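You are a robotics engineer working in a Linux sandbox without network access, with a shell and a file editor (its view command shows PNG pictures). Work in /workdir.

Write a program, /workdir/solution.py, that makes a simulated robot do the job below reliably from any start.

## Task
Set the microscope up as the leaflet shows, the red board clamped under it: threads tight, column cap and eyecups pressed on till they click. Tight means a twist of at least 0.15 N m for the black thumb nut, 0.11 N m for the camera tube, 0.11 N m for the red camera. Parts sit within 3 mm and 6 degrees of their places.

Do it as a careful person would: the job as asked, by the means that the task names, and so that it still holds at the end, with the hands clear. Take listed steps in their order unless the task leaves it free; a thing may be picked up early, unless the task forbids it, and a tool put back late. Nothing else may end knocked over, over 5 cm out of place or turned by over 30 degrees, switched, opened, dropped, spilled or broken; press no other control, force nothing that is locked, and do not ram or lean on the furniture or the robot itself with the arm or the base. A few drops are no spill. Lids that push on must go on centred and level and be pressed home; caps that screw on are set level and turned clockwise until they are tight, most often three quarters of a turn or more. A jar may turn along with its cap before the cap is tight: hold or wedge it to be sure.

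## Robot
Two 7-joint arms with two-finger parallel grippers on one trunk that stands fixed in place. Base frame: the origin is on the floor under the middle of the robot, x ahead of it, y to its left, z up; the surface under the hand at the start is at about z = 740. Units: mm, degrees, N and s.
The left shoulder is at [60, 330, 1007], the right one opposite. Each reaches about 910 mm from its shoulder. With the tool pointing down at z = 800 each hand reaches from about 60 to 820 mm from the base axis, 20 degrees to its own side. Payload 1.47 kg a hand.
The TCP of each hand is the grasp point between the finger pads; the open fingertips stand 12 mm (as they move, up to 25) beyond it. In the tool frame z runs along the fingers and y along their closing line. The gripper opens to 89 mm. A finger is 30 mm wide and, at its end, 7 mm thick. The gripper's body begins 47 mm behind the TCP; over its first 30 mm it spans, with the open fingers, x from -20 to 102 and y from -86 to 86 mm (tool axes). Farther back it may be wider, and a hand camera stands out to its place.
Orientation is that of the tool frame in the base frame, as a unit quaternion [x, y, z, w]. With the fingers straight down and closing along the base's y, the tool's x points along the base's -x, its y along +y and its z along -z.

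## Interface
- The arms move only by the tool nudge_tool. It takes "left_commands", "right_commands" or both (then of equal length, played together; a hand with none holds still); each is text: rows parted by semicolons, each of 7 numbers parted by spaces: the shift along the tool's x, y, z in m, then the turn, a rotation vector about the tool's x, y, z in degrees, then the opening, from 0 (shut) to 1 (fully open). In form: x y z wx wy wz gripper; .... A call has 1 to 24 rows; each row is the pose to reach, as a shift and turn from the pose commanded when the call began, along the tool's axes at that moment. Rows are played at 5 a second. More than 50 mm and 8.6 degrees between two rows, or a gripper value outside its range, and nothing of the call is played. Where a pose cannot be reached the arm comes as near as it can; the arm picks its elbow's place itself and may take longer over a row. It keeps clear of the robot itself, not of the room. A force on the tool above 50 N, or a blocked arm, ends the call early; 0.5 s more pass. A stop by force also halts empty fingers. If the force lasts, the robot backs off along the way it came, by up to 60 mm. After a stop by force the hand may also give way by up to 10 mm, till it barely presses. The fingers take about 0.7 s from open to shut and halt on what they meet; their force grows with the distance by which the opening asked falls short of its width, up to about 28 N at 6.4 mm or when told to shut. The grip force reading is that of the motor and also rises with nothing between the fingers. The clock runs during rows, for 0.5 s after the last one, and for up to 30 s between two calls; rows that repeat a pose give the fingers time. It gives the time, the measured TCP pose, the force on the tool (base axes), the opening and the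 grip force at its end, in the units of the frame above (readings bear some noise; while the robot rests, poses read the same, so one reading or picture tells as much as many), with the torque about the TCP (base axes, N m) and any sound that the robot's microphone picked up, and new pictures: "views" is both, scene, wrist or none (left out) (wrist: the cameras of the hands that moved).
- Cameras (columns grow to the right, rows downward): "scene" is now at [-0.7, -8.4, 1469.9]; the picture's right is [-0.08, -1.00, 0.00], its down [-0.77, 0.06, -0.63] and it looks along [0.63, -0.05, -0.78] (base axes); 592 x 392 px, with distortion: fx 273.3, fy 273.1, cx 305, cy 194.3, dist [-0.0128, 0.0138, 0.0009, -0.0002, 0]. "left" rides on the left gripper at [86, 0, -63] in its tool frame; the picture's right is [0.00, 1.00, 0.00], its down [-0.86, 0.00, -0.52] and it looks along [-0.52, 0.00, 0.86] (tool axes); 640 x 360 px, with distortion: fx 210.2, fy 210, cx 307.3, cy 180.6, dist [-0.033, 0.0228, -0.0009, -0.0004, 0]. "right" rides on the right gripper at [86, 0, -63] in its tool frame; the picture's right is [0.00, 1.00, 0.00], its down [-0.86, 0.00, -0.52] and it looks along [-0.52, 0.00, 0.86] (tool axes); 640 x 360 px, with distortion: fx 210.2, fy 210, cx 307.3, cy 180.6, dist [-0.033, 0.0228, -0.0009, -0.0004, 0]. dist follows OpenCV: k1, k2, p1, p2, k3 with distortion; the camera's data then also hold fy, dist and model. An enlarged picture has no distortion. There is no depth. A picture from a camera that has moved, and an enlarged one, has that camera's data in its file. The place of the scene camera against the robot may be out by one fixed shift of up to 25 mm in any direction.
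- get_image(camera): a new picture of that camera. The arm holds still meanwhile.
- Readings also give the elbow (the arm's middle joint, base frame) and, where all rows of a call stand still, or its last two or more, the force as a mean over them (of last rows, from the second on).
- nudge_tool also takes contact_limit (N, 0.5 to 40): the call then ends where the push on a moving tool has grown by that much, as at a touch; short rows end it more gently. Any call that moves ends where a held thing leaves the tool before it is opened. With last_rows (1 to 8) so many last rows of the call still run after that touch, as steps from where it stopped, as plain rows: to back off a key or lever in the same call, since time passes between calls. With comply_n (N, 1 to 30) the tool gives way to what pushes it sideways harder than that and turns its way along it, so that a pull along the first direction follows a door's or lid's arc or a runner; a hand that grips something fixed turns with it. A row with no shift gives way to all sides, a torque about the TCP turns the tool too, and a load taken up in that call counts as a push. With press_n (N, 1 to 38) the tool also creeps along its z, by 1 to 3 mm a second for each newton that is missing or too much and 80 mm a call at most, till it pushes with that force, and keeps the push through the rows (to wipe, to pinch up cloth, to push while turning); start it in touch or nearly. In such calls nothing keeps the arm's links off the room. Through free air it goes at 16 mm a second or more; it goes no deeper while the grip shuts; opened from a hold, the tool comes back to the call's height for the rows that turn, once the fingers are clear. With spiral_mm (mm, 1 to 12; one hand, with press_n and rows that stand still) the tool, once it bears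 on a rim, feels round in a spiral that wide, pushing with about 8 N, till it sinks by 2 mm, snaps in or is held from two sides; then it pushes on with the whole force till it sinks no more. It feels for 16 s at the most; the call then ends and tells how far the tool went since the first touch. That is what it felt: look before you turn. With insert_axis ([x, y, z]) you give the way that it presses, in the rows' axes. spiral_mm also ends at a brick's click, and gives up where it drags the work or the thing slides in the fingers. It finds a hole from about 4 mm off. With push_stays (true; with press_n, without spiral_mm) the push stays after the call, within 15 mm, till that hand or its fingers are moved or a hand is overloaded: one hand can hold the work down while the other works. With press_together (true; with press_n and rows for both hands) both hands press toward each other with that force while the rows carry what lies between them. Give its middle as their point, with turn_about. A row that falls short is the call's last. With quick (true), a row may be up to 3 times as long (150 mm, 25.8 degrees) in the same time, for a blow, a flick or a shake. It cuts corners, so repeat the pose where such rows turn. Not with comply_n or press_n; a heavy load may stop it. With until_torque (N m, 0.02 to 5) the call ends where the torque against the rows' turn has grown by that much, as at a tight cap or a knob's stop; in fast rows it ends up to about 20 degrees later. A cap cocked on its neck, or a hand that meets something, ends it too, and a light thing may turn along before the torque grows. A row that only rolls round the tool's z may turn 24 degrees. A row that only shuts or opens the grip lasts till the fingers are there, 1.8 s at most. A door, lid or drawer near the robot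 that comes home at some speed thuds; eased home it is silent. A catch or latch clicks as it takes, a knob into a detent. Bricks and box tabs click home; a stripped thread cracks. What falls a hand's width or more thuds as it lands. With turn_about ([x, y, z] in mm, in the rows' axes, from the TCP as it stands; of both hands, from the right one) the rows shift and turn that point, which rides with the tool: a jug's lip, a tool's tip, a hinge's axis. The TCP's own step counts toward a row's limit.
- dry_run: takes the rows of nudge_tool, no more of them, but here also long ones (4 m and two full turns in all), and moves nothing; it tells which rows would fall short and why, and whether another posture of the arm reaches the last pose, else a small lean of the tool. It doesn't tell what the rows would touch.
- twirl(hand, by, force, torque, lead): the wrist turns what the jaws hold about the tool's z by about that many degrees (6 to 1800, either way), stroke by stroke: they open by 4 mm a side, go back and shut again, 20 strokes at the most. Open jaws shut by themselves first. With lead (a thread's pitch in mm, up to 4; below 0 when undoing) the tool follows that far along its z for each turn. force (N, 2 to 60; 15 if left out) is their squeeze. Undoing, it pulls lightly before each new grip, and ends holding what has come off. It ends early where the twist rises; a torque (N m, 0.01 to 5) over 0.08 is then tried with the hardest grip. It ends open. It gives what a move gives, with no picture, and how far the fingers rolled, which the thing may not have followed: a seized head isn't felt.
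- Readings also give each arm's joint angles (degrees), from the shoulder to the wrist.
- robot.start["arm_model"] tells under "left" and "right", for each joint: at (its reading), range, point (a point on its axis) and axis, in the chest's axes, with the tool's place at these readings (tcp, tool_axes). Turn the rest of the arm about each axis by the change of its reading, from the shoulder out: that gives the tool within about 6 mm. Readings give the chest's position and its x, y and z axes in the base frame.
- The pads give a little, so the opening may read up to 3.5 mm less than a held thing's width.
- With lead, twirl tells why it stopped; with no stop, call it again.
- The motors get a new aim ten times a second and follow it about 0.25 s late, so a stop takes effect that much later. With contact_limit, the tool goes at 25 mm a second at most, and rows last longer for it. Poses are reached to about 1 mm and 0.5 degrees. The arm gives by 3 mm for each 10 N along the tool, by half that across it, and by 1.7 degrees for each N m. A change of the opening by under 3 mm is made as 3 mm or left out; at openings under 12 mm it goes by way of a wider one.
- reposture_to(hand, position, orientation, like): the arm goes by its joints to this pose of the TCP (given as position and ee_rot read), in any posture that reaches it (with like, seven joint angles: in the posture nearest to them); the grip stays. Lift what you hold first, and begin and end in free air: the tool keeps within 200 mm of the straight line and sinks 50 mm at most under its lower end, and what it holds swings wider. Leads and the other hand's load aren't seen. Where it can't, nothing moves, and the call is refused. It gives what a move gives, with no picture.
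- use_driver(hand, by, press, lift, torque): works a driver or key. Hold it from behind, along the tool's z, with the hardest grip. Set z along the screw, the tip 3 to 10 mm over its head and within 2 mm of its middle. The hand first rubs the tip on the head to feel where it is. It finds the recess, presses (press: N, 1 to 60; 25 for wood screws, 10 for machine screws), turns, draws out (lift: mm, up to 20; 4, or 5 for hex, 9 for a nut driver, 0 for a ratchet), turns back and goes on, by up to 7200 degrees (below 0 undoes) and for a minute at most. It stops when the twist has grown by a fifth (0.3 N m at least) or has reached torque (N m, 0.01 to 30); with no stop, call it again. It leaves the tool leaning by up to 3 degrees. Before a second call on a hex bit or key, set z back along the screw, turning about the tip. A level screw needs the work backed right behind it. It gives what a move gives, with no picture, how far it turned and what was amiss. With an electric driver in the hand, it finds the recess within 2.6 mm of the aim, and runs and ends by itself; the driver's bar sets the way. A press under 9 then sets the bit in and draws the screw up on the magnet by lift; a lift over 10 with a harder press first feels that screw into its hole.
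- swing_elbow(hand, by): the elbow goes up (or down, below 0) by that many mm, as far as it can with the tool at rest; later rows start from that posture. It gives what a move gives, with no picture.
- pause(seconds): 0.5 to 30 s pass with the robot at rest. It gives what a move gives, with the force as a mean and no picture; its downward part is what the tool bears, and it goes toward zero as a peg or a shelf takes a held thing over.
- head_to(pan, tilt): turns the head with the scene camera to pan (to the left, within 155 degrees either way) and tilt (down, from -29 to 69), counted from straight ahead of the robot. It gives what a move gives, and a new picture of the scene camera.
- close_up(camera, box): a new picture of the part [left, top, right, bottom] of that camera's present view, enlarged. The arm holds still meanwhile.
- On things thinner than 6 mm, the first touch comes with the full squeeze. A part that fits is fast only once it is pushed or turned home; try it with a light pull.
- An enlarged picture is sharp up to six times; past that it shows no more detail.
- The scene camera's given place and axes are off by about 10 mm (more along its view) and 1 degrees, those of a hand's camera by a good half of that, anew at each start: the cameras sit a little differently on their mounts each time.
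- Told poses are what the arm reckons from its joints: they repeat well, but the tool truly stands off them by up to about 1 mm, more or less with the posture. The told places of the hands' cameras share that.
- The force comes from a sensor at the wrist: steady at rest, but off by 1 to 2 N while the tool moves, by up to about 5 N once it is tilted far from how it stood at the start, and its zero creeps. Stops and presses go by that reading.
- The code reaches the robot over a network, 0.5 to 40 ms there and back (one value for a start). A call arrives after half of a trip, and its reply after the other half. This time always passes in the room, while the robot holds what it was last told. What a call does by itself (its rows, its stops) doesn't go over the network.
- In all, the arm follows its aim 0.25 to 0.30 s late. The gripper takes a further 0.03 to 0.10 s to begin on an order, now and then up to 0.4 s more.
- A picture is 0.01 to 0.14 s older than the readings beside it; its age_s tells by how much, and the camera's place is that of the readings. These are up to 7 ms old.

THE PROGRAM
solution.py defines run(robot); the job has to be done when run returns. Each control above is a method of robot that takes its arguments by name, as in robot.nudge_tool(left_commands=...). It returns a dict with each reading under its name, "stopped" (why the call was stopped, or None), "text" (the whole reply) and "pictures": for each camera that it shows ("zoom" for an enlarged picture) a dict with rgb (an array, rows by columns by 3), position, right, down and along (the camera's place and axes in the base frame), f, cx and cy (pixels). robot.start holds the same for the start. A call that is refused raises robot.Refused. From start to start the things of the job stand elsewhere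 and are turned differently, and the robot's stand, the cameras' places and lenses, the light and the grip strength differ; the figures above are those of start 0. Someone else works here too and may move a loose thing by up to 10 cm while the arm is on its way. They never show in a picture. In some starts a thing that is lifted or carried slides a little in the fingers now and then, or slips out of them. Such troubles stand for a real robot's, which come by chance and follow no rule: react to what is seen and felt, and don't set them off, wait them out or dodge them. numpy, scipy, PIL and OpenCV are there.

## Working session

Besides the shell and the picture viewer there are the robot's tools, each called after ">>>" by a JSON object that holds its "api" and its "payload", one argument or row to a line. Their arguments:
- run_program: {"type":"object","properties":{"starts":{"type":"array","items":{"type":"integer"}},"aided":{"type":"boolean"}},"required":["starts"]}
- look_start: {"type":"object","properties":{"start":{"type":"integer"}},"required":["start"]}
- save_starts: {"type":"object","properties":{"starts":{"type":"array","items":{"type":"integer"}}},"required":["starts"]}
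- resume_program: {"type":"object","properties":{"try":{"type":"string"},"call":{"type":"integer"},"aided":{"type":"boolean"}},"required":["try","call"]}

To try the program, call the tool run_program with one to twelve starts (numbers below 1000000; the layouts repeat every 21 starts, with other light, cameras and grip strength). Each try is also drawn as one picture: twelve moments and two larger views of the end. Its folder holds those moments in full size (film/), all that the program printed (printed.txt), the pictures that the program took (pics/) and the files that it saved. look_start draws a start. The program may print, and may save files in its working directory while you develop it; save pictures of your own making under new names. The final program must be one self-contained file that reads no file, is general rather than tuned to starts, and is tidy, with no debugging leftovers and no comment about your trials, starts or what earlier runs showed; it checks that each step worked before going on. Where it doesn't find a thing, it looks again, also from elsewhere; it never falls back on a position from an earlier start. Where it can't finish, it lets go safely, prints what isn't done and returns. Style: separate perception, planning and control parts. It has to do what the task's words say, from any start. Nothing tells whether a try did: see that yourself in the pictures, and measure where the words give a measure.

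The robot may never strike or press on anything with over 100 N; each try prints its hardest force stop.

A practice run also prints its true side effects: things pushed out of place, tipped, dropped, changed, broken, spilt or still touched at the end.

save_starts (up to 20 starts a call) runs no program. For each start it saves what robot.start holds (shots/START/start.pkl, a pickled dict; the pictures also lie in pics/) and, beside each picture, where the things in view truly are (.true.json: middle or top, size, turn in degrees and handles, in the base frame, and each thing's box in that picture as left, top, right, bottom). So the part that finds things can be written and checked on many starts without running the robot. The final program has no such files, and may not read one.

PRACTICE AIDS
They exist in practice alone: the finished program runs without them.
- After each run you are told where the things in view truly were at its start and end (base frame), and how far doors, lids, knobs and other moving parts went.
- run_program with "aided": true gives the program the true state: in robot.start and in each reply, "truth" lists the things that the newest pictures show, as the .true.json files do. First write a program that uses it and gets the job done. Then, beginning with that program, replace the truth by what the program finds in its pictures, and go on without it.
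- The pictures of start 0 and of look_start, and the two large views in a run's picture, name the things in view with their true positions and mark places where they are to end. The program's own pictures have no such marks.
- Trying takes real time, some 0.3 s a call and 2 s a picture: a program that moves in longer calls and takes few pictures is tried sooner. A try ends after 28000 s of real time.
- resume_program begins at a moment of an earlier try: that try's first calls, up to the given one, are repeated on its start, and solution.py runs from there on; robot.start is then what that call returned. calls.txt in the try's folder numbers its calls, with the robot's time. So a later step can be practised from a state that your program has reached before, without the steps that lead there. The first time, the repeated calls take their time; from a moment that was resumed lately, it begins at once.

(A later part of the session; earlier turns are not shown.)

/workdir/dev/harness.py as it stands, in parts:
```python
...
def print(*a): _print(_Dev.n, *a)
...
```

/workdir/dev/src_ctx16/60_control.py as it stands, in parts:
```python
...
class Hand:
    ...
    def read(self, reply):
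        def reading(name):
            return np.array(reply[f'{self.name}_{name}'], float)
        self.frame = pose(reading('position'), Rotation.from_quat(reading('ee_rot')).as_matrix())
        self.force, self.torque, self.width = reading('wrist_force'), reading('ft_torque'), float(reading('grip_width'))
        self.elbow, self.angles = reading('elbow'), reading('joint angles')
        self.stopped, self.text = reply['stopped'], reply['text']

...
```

View /tmp/m.png

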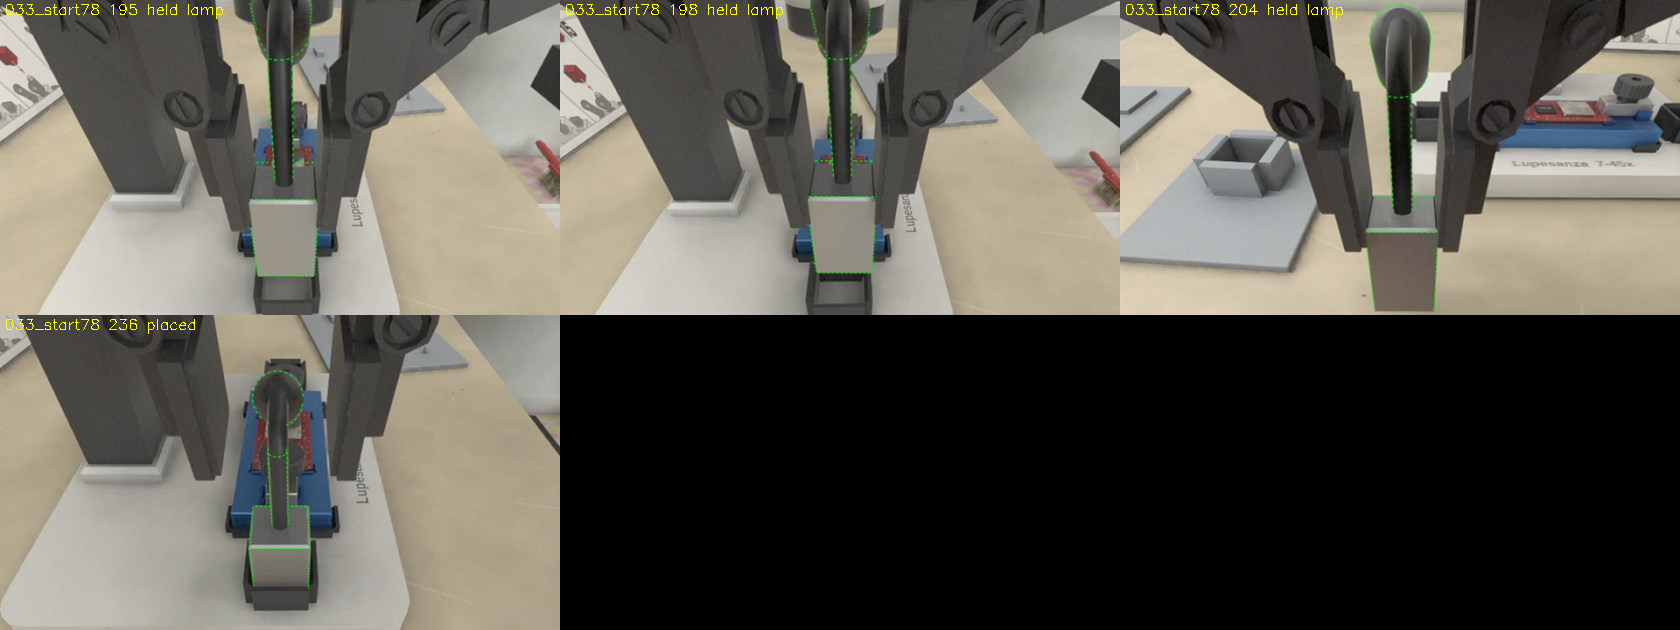

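```bash
cd /workdir/dev; export OMP_NUM_THREADS=1 OPENBLAS_NUM_THREADS=1; cat > /tmp/a7.py <<'E'
import re,glob,numpy as np
for run in sorted(glob.glob('/workdir/runs/03[123]*')):
    L=open(run+'/log.txt').read()
    for side in ('left','right'):
        if '== %s lamp'%side not in L: continue
        S=L.split('== %s lamp'%side)[1].split('\n== ')[0]
        for part in S.split(' plan ')[1:]:
            h=part.split('\n')[0]
            if '>(60' not in h or 'lower left' not in part: continue
            g=re.search(r'nudge [lr]1 p\(\S+ \S+ (\S+)\).*g2\d',part); held=re.search(r'held \w+ \(([^)]*)\)',part)[1].split()
            zs=re.findall(r'p\(\S+ \S+ (\S+)\).*(?:contact_limit\': 5|spiral)',part)
            print(run[-2:],side[0],h.split()[4],h.split()[-2],'hz',held[2],'tilt',held[4],'dz',[round(float(z)-float(g[1])-20,1) for z in zs[:3]],'left',re.findall(r'insert \w+ \(\S+ \S+ (\S+)\)',part)[:1],end=' | ')
    print()
E
python3 /tmp/a7.py | cut -c1-220; grep -n -A7 "^LAMP" ../src/20_parts.py; grep -n "SOCKET_Y" -A1 ../src/20_parts.py | tail -4
```

```text
44 l g42/2.4 r48 hz -0.4 tilt -1.0 dz [0.7] left ['1.6'] | 44 r g7/1.0 r286 hz 1.2 tilt 1.2 dz [3.4] left ['2.0'] | 

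47 l g7/1.0 r283 hz -1.4 tilt -0.7 dz [0.5] left ['1.1'] | 47 r g7/1.0 r295 hz -0.9 tilt -0.2 dz [-0.3] left ['0.9'] | 
50 l g7/1.0 r293 hz -1.3 tilt -0.6 dz [-0.2] left ['1.2'] | 50 r g34/2.4 r95 hz 0.1 tilt 0.5 dz [0.0] left ['-0.2'] | 

54 l g7/1.0 r283 hz -1.4 tilt -0.1 dz [0.1] left ['1.2'] | 54 r g7/1.0 r295 hz -0.8 tilt -0.1 dz [12.2, -0.1] left ['0.9'] | 
56 l g7/1.0 r283 hz -1.2 tilt -0.3 dz [12.3, -0.1] left ['1.2'] | 56 r g7/1.0 r295 hz -1.0 tilt 2.3 dz [0.4, 0.6] left ['2.9'] | 
57 l g7/1.0 r291 hz -1.1 tilt -0.7 dz [11.9, 0.2] left ['1.5'] | 
59 l g7/1.0 r283 hz -1.5 tilt -0.7 dz [0.0] left ['0.8'] | 59 r g34/2.4 r105 hz 0.3 tilt 0.5 dz [0.3] left ['0.6'] | 
60 l g7/1.0 r283 hz -1.3 tilt -0.3 dz [0.0] left ['0.7'] | 60 r g27/2.2 r35 hz -0.7 tilt -0.4 dz [7.8, 7.8, -12.2] left ['9.7'] | 60 r g27/2.2 r35 hz -0.7 tilt -0.4 dz [0.5] left ['1.9'] | 
61 l g7/1.0 r292 hz -0.9 tilt -0.5 dz [12.8, 0.0] left ['-0.9'] | 61 r g27/2.2 r24 hz -0.3 tilt 1.0 dz [0.3] left ['1.8'] | 
63 l g7/1.0 r297 hz -1.2 tilt -0.4 dz [0.3] left ['1.6'] | 63 r g7/1.0 r281 hz -1.0 tilt -0.3 dz [0.1] left ['0.6'] | 
46 l g15/1.3 r298 hz -1.8 tilt 3.2 dz [0.5, 0.5] left ['2.8'] | 
53 l g7/1.0 r282 hz -1.0 tilt -0.2 dz [11.7, 0.4] left ['1.5'] | 53 r g7/1.0 r295 hz -1.0 tilt -0.3 dz [-0.2] left ['1.4'] | 
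64 l g7/1.0 r293 hz -0.6 tilt -0.5 dz [0.1] left ['1.7'] | 64 r g27/2.2 r25 hz -0.8 tilt -0.9 dz [1.0] left ['1.5'] | 
65 l g42/2.4 r47 hz -2.1 tilt 2.4 dz [0.1] left ['0.7'] | 65 r g7/1.0 r287 hz -0.9 tilt -0.5 dz [0.1] left ['1.3'] | 
66 l g42/2.4 r43 hz -0.0 tilt 1.5 dz [0.2] left ['1.0'] | 66 r g7/1.0 r281 hz -1.4 tilt -0.1 dz [-0.1] left ['1.1'] | 
67 l g15/1.3 r298 hz -1.6 tilt 2.3 dz [0.2] left ['2.4'] | 67 r g7/1.0 r276 hz -1.6 tilt -0.5 dz [12.3, 0.1] left ['0.7'] | 
68 l g7/1.0 r283 hz -1.2 tilt -0.5 dz [-0.1] left ['1.1'] | 68 r g7/1.0 r295 hz -1.3 tilt 0.1 dz [-0.1] left ['0.9'] | 

70 l g7/1.0 r292 hz -0.8 tilt -0.5 dz [-0.3] left ['0.7'] | 70 r g27/2.2 r25 hz -0.7 tilt -1.6 dz [0.8] left ['1.5'] | 

72 l g7/1.0 r283 hz -1.1 tilt 2.2 dz [0.0] left ['1.9'] | 72 r g7/1.0 r295 hz -1.5 tilt -0.6 dz [0.1] left ['1.1'] | 
73 l g7/1.0 r291 hz -1.1 tilt -0.6 dz [0.0] left ['0.7'] | 73 r g34/2.1 r95 hz 1.2 tilt -0.3 dz [0.0] left ['-1.3'] | 
69 l g7/1.0 r293 hz 0.7 tilt 2.7 dz [17.2, 4.2, 4.4] left ['4.2'] | 69 l g7/1.0 r293 hz 0.9 tilt 0.4 dz [2.6] left ['2.4'] | 69 r g27/2.2 r25 hz -1.2 tilt 0.6 dz [0.8] left ['2.3'] | 
74 l g15/1.6 r279 hz -0.7 tilt -0.3 dz [0.3] left ['1.2'] | 74 r g7/1.0 r295 hz -1.0 tilt -0.3 dz [-0.1] left ['1.4'] | 
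75 l g7/1.0 r283 hz -0.7 tilt -0.5 dz [0.1] left ['1.1'] | 75 r g7/1.0 r295 hz -1.1 tilt 2.6 dz [0.3] left ['1.9'] | 
76 l g7/1.0 r283 hz -1.4 tilt 2.2 dz [0.3] left ['1.5'] | 76 r g7/1.0 r295 hz -0.8 tilt -0.9 dz [0.2] left ['0.9'] | 
77 l g7/1.0 r283 hz -0.9 tilt -0.4 dz [0.0] left ['1.2'] | 77 r g7/1.0 r295 hz -0.8 tilt -0.1 dz [-0.3] left ['0.6'] | 
78 l g7/1.0 r292 hz 0.7 tilt 2.7 dz [17.6, 4.8, 4.9] left ['4.6'] | 78 l g7/1.0 r293 hz -1.4 tilt 2.9 dz [0.5] left ['2.2'] | 78 r g15/1.3 r283 hz -0.9 tilt -0.4 dz [0.2] left ['1.7'] | 
79 l g27/2.2 r223 hz -1.8 tilt 0.4 dz [0.6] left ['1.1'] | 79 r g7/1.0 r275 hz -0.7 tilt -0.8 dz [0.0] left ['1.7'] | 
80 l g7/1.0 r283 hz -1.4 tilt -0.6 dz [-0.1] left ['-0.1'] | 80 r g34/2.4 r105 hz -1.2 tilt 0.8 dz [0.2] left ['0.3'] | 

82 l g15/1.3 r289 hz -1.1 tilt 2.2 dz [0.6] left ['2.2'] | 82 r g27/2.2 r25 hz -1.8 tilt 0.7 dz [0.1] left ['1.9'] | 
84 l g7/1.0 r297 hz -1.3 tilt 0.0 dz [11.5, 0.0] left ['1.1'] | 84 r g7/1.0 r281 hz -0.9 tilt -0.2 dz [0.0] left ['1.2'] | 
85 l g7/1.0 r292 hz -0.8 tilt -0.4 dz [0.2] left ['1.4'] | 85 r g27/2.2 r25 hz -1.1 tilt 0.5 dz [0.0] left ['1.2'] | 
76:LAMP = Shape([
77-    block('mirror', 24, 24, 0, 38, corner=0.5),
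78-    drum('dark', 6.6, 38, 75),
79-    drum('dark', 6.6, 0, 20, frame=shift(z=75) @ turn(Y, 45), crisp=False),
80-    drum('dark', 18, -10, 10, frame=shift(25, 0, 80) @ turn(Y, 124), fillet=2)], spacing=2)
81-
82-TRAY = Shape([block('grey', 137, 290, 0, 6), *(drum('grey', 5, 6, 15, x=-34, y=y) for y in (63, 119))], spacing=4)
83-NEST = Shape([
--
22:        block('dark', 3.4, 25, DECK, 35.7, x=14.7 * b, y=SOCKET_Y * a),
23:        block('dark', 25, 3.4, DECK, 35.7, y=SOCKET_Y * a + 14.7 * b)))], spacing=4)
24-HOLDER = Shape([
```

```bash
cd /workdir; ls; wc -l src/*; ls runs | tail -15; cat dev/ed.py
```

```text
dev
pics
runs
shots
solution.py
src
start0
   293 src/10_geometry.py
   220 src/20_parts.py
   240 src/30_views.py
   400 src/40_search.py
   182 src/45_scene.py
   847 src/50_plan.py
   294 src/60_control.py
   358 src/70_job.py
  2834 total
032_start71
032_start72
032_start73
033_start69
033_start74
033_start75
033_start76
033_start77
033_start78
033_start79
033_start80
033_start81
033_start82
033_start84
033_start85
def sub(f,*pairs):
    p='/workdir/'+(f if '/' in f else 'src/'+f); s=open(p).read()
    for a,b in zip(pairs[::2],pairs[1::2]):
        assert s.count(a)==1,(f,s.count(a),a)
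        s=s.replace(a,b)
    open(p,'w').write(s)
def between(f,a,b,new):
    "replace from a up to (not including) b"
    p='/workdir/'+(f if '/' in f else 'src/'+f); s=open(p).read()
    assert s.count(a)==1,(f,s.count(a),a)
    i=s.index(a); j=s.index(b,i+len(a)) if b else len(s)
    open(p,'w').write(s[:i]+new+s[j:])
```

```bash
cd /workdir; cat src/70_job.py
```

```text
# =====================================================================================
# Control: the job
# =====================================================================================

SURVEY_BOX, FINGER_BOXES = (125, 0, 489, 205), ((70, 195, 300, 324), (315, 195, 545, 324))


class Job:
    def __init__(self, robot):
        arms, chest = robot.start['arm_model'], robot.start['chest position']
        limbs = [Limb(name, Joints(arms[name], chest)) for name in ('left', 'right')]
        self.hands, self.scene = {limb.name: Hand(robot, limb) for limb in limbs}, Scene()
        self.planner = Planner(limbs, self.scene)
        self.leg, self.surveys, self.doubts = None, 0, {}

    # ----- looking

    def go_home(self, hand):
        """Brings an empty hand home: round the things if it can, else upward and then by its joints."""
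        if gap(hand.frame, hand.limb.home)[0] > 20:
            for _ in range(4):
                with suppress(Trouble):
                    hand.travel(hand.limb.home, self.scene.things)
                    break
                hand.glide(moved(hand.aim, 40 * Z), stride=10, contact_limit=15)
            hand.unwind()

    def survey_views(self, boxes=()):
        """Pictures of the whole table, each time from other places, and of the boxes in each hand's first view."""
        views, extras = [], []
        for hand in self.hands.values():
            hand.opening = WIDEST
            for index, frame in enumerate(self.planner.survey_frames(hand.limb, self.surveys)):
                with suppress(Trouble):
                    hand.travel(frame, self.scene.things)
                extras += [hand.view(box) for box in boxes if index == 0]
                views.append(hand.view(SURVEY_BOX))
            self.go_home(hand)
        self.surveys += 1
        return views, extras

    def wanted(self):
        return [KINDS[step.kind] for step in self.planner.open_steps()]

    def first_survey(self):
        for hand in self.hands.values():
            self.go_home(hand)
        views = []
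        for _ in SURVEY_PATTERNS:
            more, finger_views = self.survey_views(() if self.scene.placed else FINGER_BOXES)
            views += more
            if not self.scene.placed:
                self.scene.find_fixtures(views, finger_views)
            if self.scene.placed and (self.scene.find_loose(self.wanted(), views) or self.surveys > 1):
                return
        raise Trouble('the base is not found')

    def look_at(self, thing, limbs, shunned=None):
        """A close view of the thing from a place of its own, as a list that is empty if there is no such place."""
        limb, frame = self.planner.viewpoint(thing, limbs, shunned)
        if limb is None:
            return []
        hand = self.hands[limb.name]
        hand.opening = WIDEST
        hand.travel(frame, self.scene.things)
        return [hand.view_of(surroundings(thing, 15))]

    def inspect(self, step):
        """Looks closely at the things for a step that have been seen only from afar."""
        for thing in set(self.planner.things_for(step)) - self.scene.sighted:
            views = self.look_at(thing, self.planner.limbs)
            if views and not self.scene.refit(thing, views):
                self.scene.things.remove(thing)
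            for hand in self.hands.values():
                self.go_home(hand)

    def locate(self, hand, view, mouth, parent):
        """Fits the microscope, and the parent on it, to a close view and to a wide one round the mouth of a seat."""
        views = [view, hand.view_of(square(mouth, 130))]
        if not self.scene.refit_stand(views):
            raise Trouble('the microscope is not where it was')
        if parent != 'base':
            things = [self.scene.placed[name] for name in family(parent) if name in self.scene.placed]
            self.scene.refit_placed(things, views, (0.8, 0.3))

    def sight(self, hand, points=()):
        """Looks how the held thing sits in the fingers; gives the view, which also shows the points."""
        thing = hand.load
        view = hand.view_of(np.vstack([surroundings(thing, 6), *points]))
        thing.frame = view.tool @ hand.held
        if not self.scene.refit_held(thing, view) and thing.kind.soft:
            raise Slip('it is not in the fingers')
        hand.held = inverse(view.tool) @ thing.frame
        return view

    def check(self, hand, thing, step):
        """Looks, if need be from two places, whether the thing sits on its seat."""
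        parent, eye, errors = self.scene.placed[step.parent], None, []
        felt = level_with(inverse(parent.frame) @ thing.frame, step.seat)
        for _ in range(2):
            views = [hand.view_of(surroundings(thing, 15))] if eye is None else self.look_at(thing, [hand.limb], eye)
            for view in views:
                self.locate(hand, view, thing.frame, step.parent)
                seat, thing.frame, eye = parent.frame @ step.seat, parent.frame @ felt, view.eye
                if step.twist:
                    seat = seat @ turn(Z, heading(thing.frame[:3, 0] @ seat[:3, :3]))
                support = self.scene.refit_seated(thing, views)
                heed_mark(thing, self.scene.evidence(views, self.scene.others(thing)))
                distance, angle = thing.kind.apart(thing.frame, seat)
                across = thing.kind.apart(level_with(thing.frame, seat), seat)[0]
                if support > Guess.FAIR:
                    errors.append(max(distance / 5, angle / step.lean, across / 2.7 if step.drop else 0))
                    if np.mean(errors) < 1:
                        return
        raise Trouble('it does not sit in its place')

    # ----- handling

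    def approach(self, plan, step):
        """Brings a hand close over a thing, looking at it on the way; gives the leg that is to follow."""
        leg, last, views = None, None, []
        for _ in range(5):
            leg = leg or plan(step)
            if leg is None:
                self.clear_hands()
                self.inspect(step)
                leg = plan(step)
            if leg is None:
                self.planner.dare()
                leg = plan(step)
            if leg is None:
                raise NoLeg('it is not found, or no hand can take it')
            if last and last.limb is not leg.limb:
                self.go_home(self.hands[last.limb.name])
            hand, thing, views = self.hands[leg.limb.name], leg.thing, views[-1:] * bool(last and last.thing is leg.thing)
            hand.opening, last = WIDEST if leg.pick.station.standoff > 120 else leg.pick.opening, leg
            hand.travel(leg.pick.hover, self.scene.things)
            for back in (None, 65):
                if back:
                    hand.opening = leg.pick.opening
                    hand.glide(leg.pick.tool @ shift(z=-back))
                views.append(hand.view_of(surroundings(thing, 6 if back else 20)))
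                if not self.scene.refit(thing, views) and not leg.in_place:
                    self.scene.things.remove(thing)
                    raise Trouble('it is not where it was')
                frame = thing.kind.nearest(thing.frame, leg.pick.frame)
                near = np.less(gap(frame, leg.pick.frame), (15, 30)).all()
                visit = near and self.planner.rechecked(leg, replace(leg.pick, frame=frame))
                leg = visit and replace(leg, pick=visit)
                if not leg:
                    break
            else:
                return leg
        raise Trouble('no grasp holds up to a close look')

    def grip(self, hand, leg):
        visit, thing = leg.pick, leg.thing
        hand.opening, near = visit.opening, visit.tool @ shift(z=-4)
        hand.glide(visit.tool @ shift(z=-35))
        deepest = visit.tool @ shift(z=leg.grasp.grope)
        hand.play(hand.steps(hand.aim, near, 4) + hand.steps(near, deepest, 1.2), contact_limit=6)
        if carry(inverse(visit.tool), hand.frame[:3, 3])[2] < -3:
            hand.limb.shunned.append(visit.tool)
            raise Trouble('the fingers met something')
        hand.set_opening(0.72 * leg.grasp.width if thing.kind.soft else 0)
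        if not thing.kind.soft and not -5 - leg.grasp.yielding < hand.width - leg.grasp.width < 5:
            hand.limb.shunned.append(visit.tool)
            raise Trouble('the fingers did not get hold of it')
        off = twist_of(inverse(hand.frame) @ visit.tool) * (1, 0, 1, 0, 1, 0)
        hand.load, hand.held = thing, frame_of(off) @ inverse(leg.grasp.tool)

    def lift(self, hand, visit):
        if not hand.glide(visit.lifted, stride=5, contact_limit=18):
            hand.glide(visit.tool, stride=5, contact_limit=18)
            hand.load = None
            raise Trouble('it does not come free')

    def release(self, hand, visit):
        hand.set_opening(visit.opening)
        hand.glide(hand.aim @ shift(z=-min(visit.station.standoff, 100)), stride=15)

    def put_down(self, hand, visit):
        thing = hand.load
        hand.travel(visit.lifted, self.scene.things)
        self.sight(hand)
        lower(hand, visit.frame @ inverse(hand.held), unit(visit.station.way_out), 8, 7)
        thing.frame = visit.rest
        self.release(hand, visit)

    def seat(self, hand, leg):
        """Brings the held thing onto its seat, as far as it goes without force; gives the force on the free tool."""
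        visit, step = leg.put, leg.put.station.step
        parent = self.scene.placed[step.parent]
        place = inverse(parent.frame) @ visit.frame
        hand.travel(visit.lifted, self.scene.things)
        for _ in range(3):
            known, mouth = parent.frame, parent.frame @ place @ shift(z=step.guided)
            self.locate(hand, self.sight(hand, square(mouth, 20)), mouth, step.parent)
            if step.blind and gap(known, parent.frame)[0] < 7:
                parent.frame = blend(known, parent.frame, 0.35)
            frame, grasp, free = parent.frame @ place, replace(leg.grasp, tool=inverse(hand.held)), hand.force
            slid = np.greater(gap(grasp.tool, leg.grasp.tool), (4 + grasp.grope, 5)).any()
            if slid and not self.planner.rechecked(replace(leg, grasp=grasp), replace(visit, frame=frame)):
                raise Trouble('it has slid too far in the fingers')
            target, axis, width = frame @ grasp.tool, frame[:3, 2], hand.width
            if insert(hand, target, axis, step, free) and hand.width > width - 5:
                return free
            hand.glide(moved(hand.aim, axis * (step.guided + 25 - (hand.aim - target)[:3, 3] @ axis)), stride=8)
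        raise Trouble('it does not go in')

    def seat_of(self, step):
        return self.scene.placed[step.parent].frame @ step.seat

    def install(self, hand, leg):
        """Seats the held thing and makes it fast; where that is in doubt, tries once more before it goes on."""
        thing, visit, step = leg.thing, leg.put, leg.put.station.step
        hand.clicked, doubt = False, None
        free = hand.force if leg.in_place else self.seat(hand, leg)
        if step.press:
            hand.push(-visit.frame[:3, 2], 8, 5)
        if step.twist:
            screwing = Screwing(hand, step, replace(visit, frame=self.seat_of(step)), free)
            if not (screwing.tighten() if step.mate in (None, *self.scene.placed) else screwing.snug()):
                doubt = 'it is not felt to be tight'
        else:
            hand.relax(free)
            if step.drop:
                hand.bear(free - 4 * visit.frame[:3, 2])
        self.release(hand, visit)
        for _ in range(2 * bool(step.press)):
            if not hand.clicked:
                self.press_home(hand, thing, step)
        if step.press and not hand.clicked:
            doubt = 'no click was heard'
        again = self.doubts.pop(step.name, None)
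        if doubt:
            self.doubts[step.name] = doubt
        if doubt and step.twist and not again:
            raise Trouble(doubt)
        if doubt or not (step.twist or step.press):
            self.check(hand, thing, step)
        seat = self.seat_of(step)
        thing.frame = level_with(thing.kind.nearest(thing.frame, seat), seat)
        self.scene.placed[step.name] = thing

    def press_home(self, hand, thing, step):
        """Presses along the thing's axis, slanting toward the microscope's middle plane so as not to twist it."""
        seat, base = self.seat_of(step), self.scene.placed['base'].frame
        thing.frame = level_with(thing.frame, seat)
        target = self.planner.pressing_frame(hand.limb, thing, step.press, hand.frame)
        if target is None:
            raise Trouble('there is no room to press it')
        hand.opening = step.press
        hand.travel(moved(target, 30 * seat[:3, 2]), self.scene.things)
        press(hand, target, seat[:3, 2], unit(seat[:3, 2] + base[:3, 1] * (inverse(base) @ seat)[1, 3] / 150))
        hand.opening = 60
        hand.glide(hand.aim @ shift(z=-30))

    def move(self, plan, step):
        """Does the leg that the plan gives, and brings the hand home."""
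        self.leg = leg = self.approach(plan, step)
        hand = self.hands[leg.limb.name]
        try:
            self.grip(hand, leg)
            if not leg.in_place:
                self.lift(hand, leg.pick)
            if leg.put.station.step:
                self.install(hand, leg)
            else:
                self.put_down(hand, leg.put)
        except Slip:
            self.lose(hand, leg)
            raise
        self.go_home(hand)

    # ----- troubles

    def lose(self, hand, leg):
        """Forgets where a thing that has slipped is, unless it can only have gone down its guide."""
        thing, step, hand.load = leg.thing, leg.put.station.step, None
        if not self.planner.is_guided(thing, step):
            self.scene.things = self.scene.others(thing)
        elif not step.twist:
            thing.frame = leg.put.rest

    def clear(self, hand):
        """Puts back what the hand holds, and brings it home."""
        for _ in range(3):
            try:
                if hand.load and not self.planner.is_guided(hand.load, self.leg.put.station.step, True):
                    self.put_down(hand, self.leg.pick)
                elif gap(hand.frame, hand.limb.home)[0] > 20:
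                    hand.set_opening(hand.width + 9)
                    hand.glide(hand.aim @ shift(z=-50), stride=10, contact_limit=15)
                return self.go_home(hand)
            except Slip:
                self.lose(hand, self.leg)
            except Trouble:
                hand.glide(moved(hand.aim, 40 * Z), stride=10, contact_limit=15)

    def clear_hands(self):
        for hand in self.hands.values():
            self.clear(hand)

    def persist(self, action, step, tries):
        """Tries an action for a step; after each trouble clears the hands and looks over the table anew."""
        for left in reversed(range(tries)):
            try:
                return action(step)
            except Trouble as trouble:
                print(f'{step.name}: {trouble}')
                self.clear_hands()
                if not left:
                    raise
                views, _ = self.survey_views()
                self.scene.refit_stand(views)
                self.scene.find_loose(self.wanted() + [KINDS[step.kind]] * isinstance(trouble, NoLeg), views)

    # ----- the steps

    def fetch_early(self, step):
        if self.planner.early_leg(step):
            self.move(self.planner.early_leg, step)

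    def set_up(self, step):
        for _ in range(6):
            if step.name not in self.scene.placed:
                self.move(self.planner.next_leg, step)
        if step.name not in self.scene.placed:
            raise Trouble('it does not get to its seat')

    def do(self, step):
        urgent = self.planner.open_steps()[1:] if step.kind == 'arm' else []
        for _ in range(2):
            urgent = [later for later in urgent if self.planner.is_urgent(later)]
            for later in urgent[::-1]:
                with suppress(Trouble):
                    self.persist(self.fetch_early, later, 3)
            urgent = [later for later in urgent if not self.scene.sighted & set(self.planner.things_for(later)[:1])]
        self.persist(self.set_up, step, 8)
        self.planner.start_afresh()
        for snug in (other for other in STEPS if other.mate == step.name):
            del self.scene.placed[snug.name]
            self.do(snug)


def run(robot):
    job = Job(robot)
    try:
        job.first_survey()
        for step in STEPS:
            job.do(step)
    except Trouble as trouble:
        print(f'Stopped: {trouble}.')
    undone = [step.name for step in job.planner.open_steps()] + [f'{name} ({doubt})' for name, doubt in job.doubts.items()]
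    print('Not done: ' + '; '.join(undone) if undone else 'The microscope is set up.')
```

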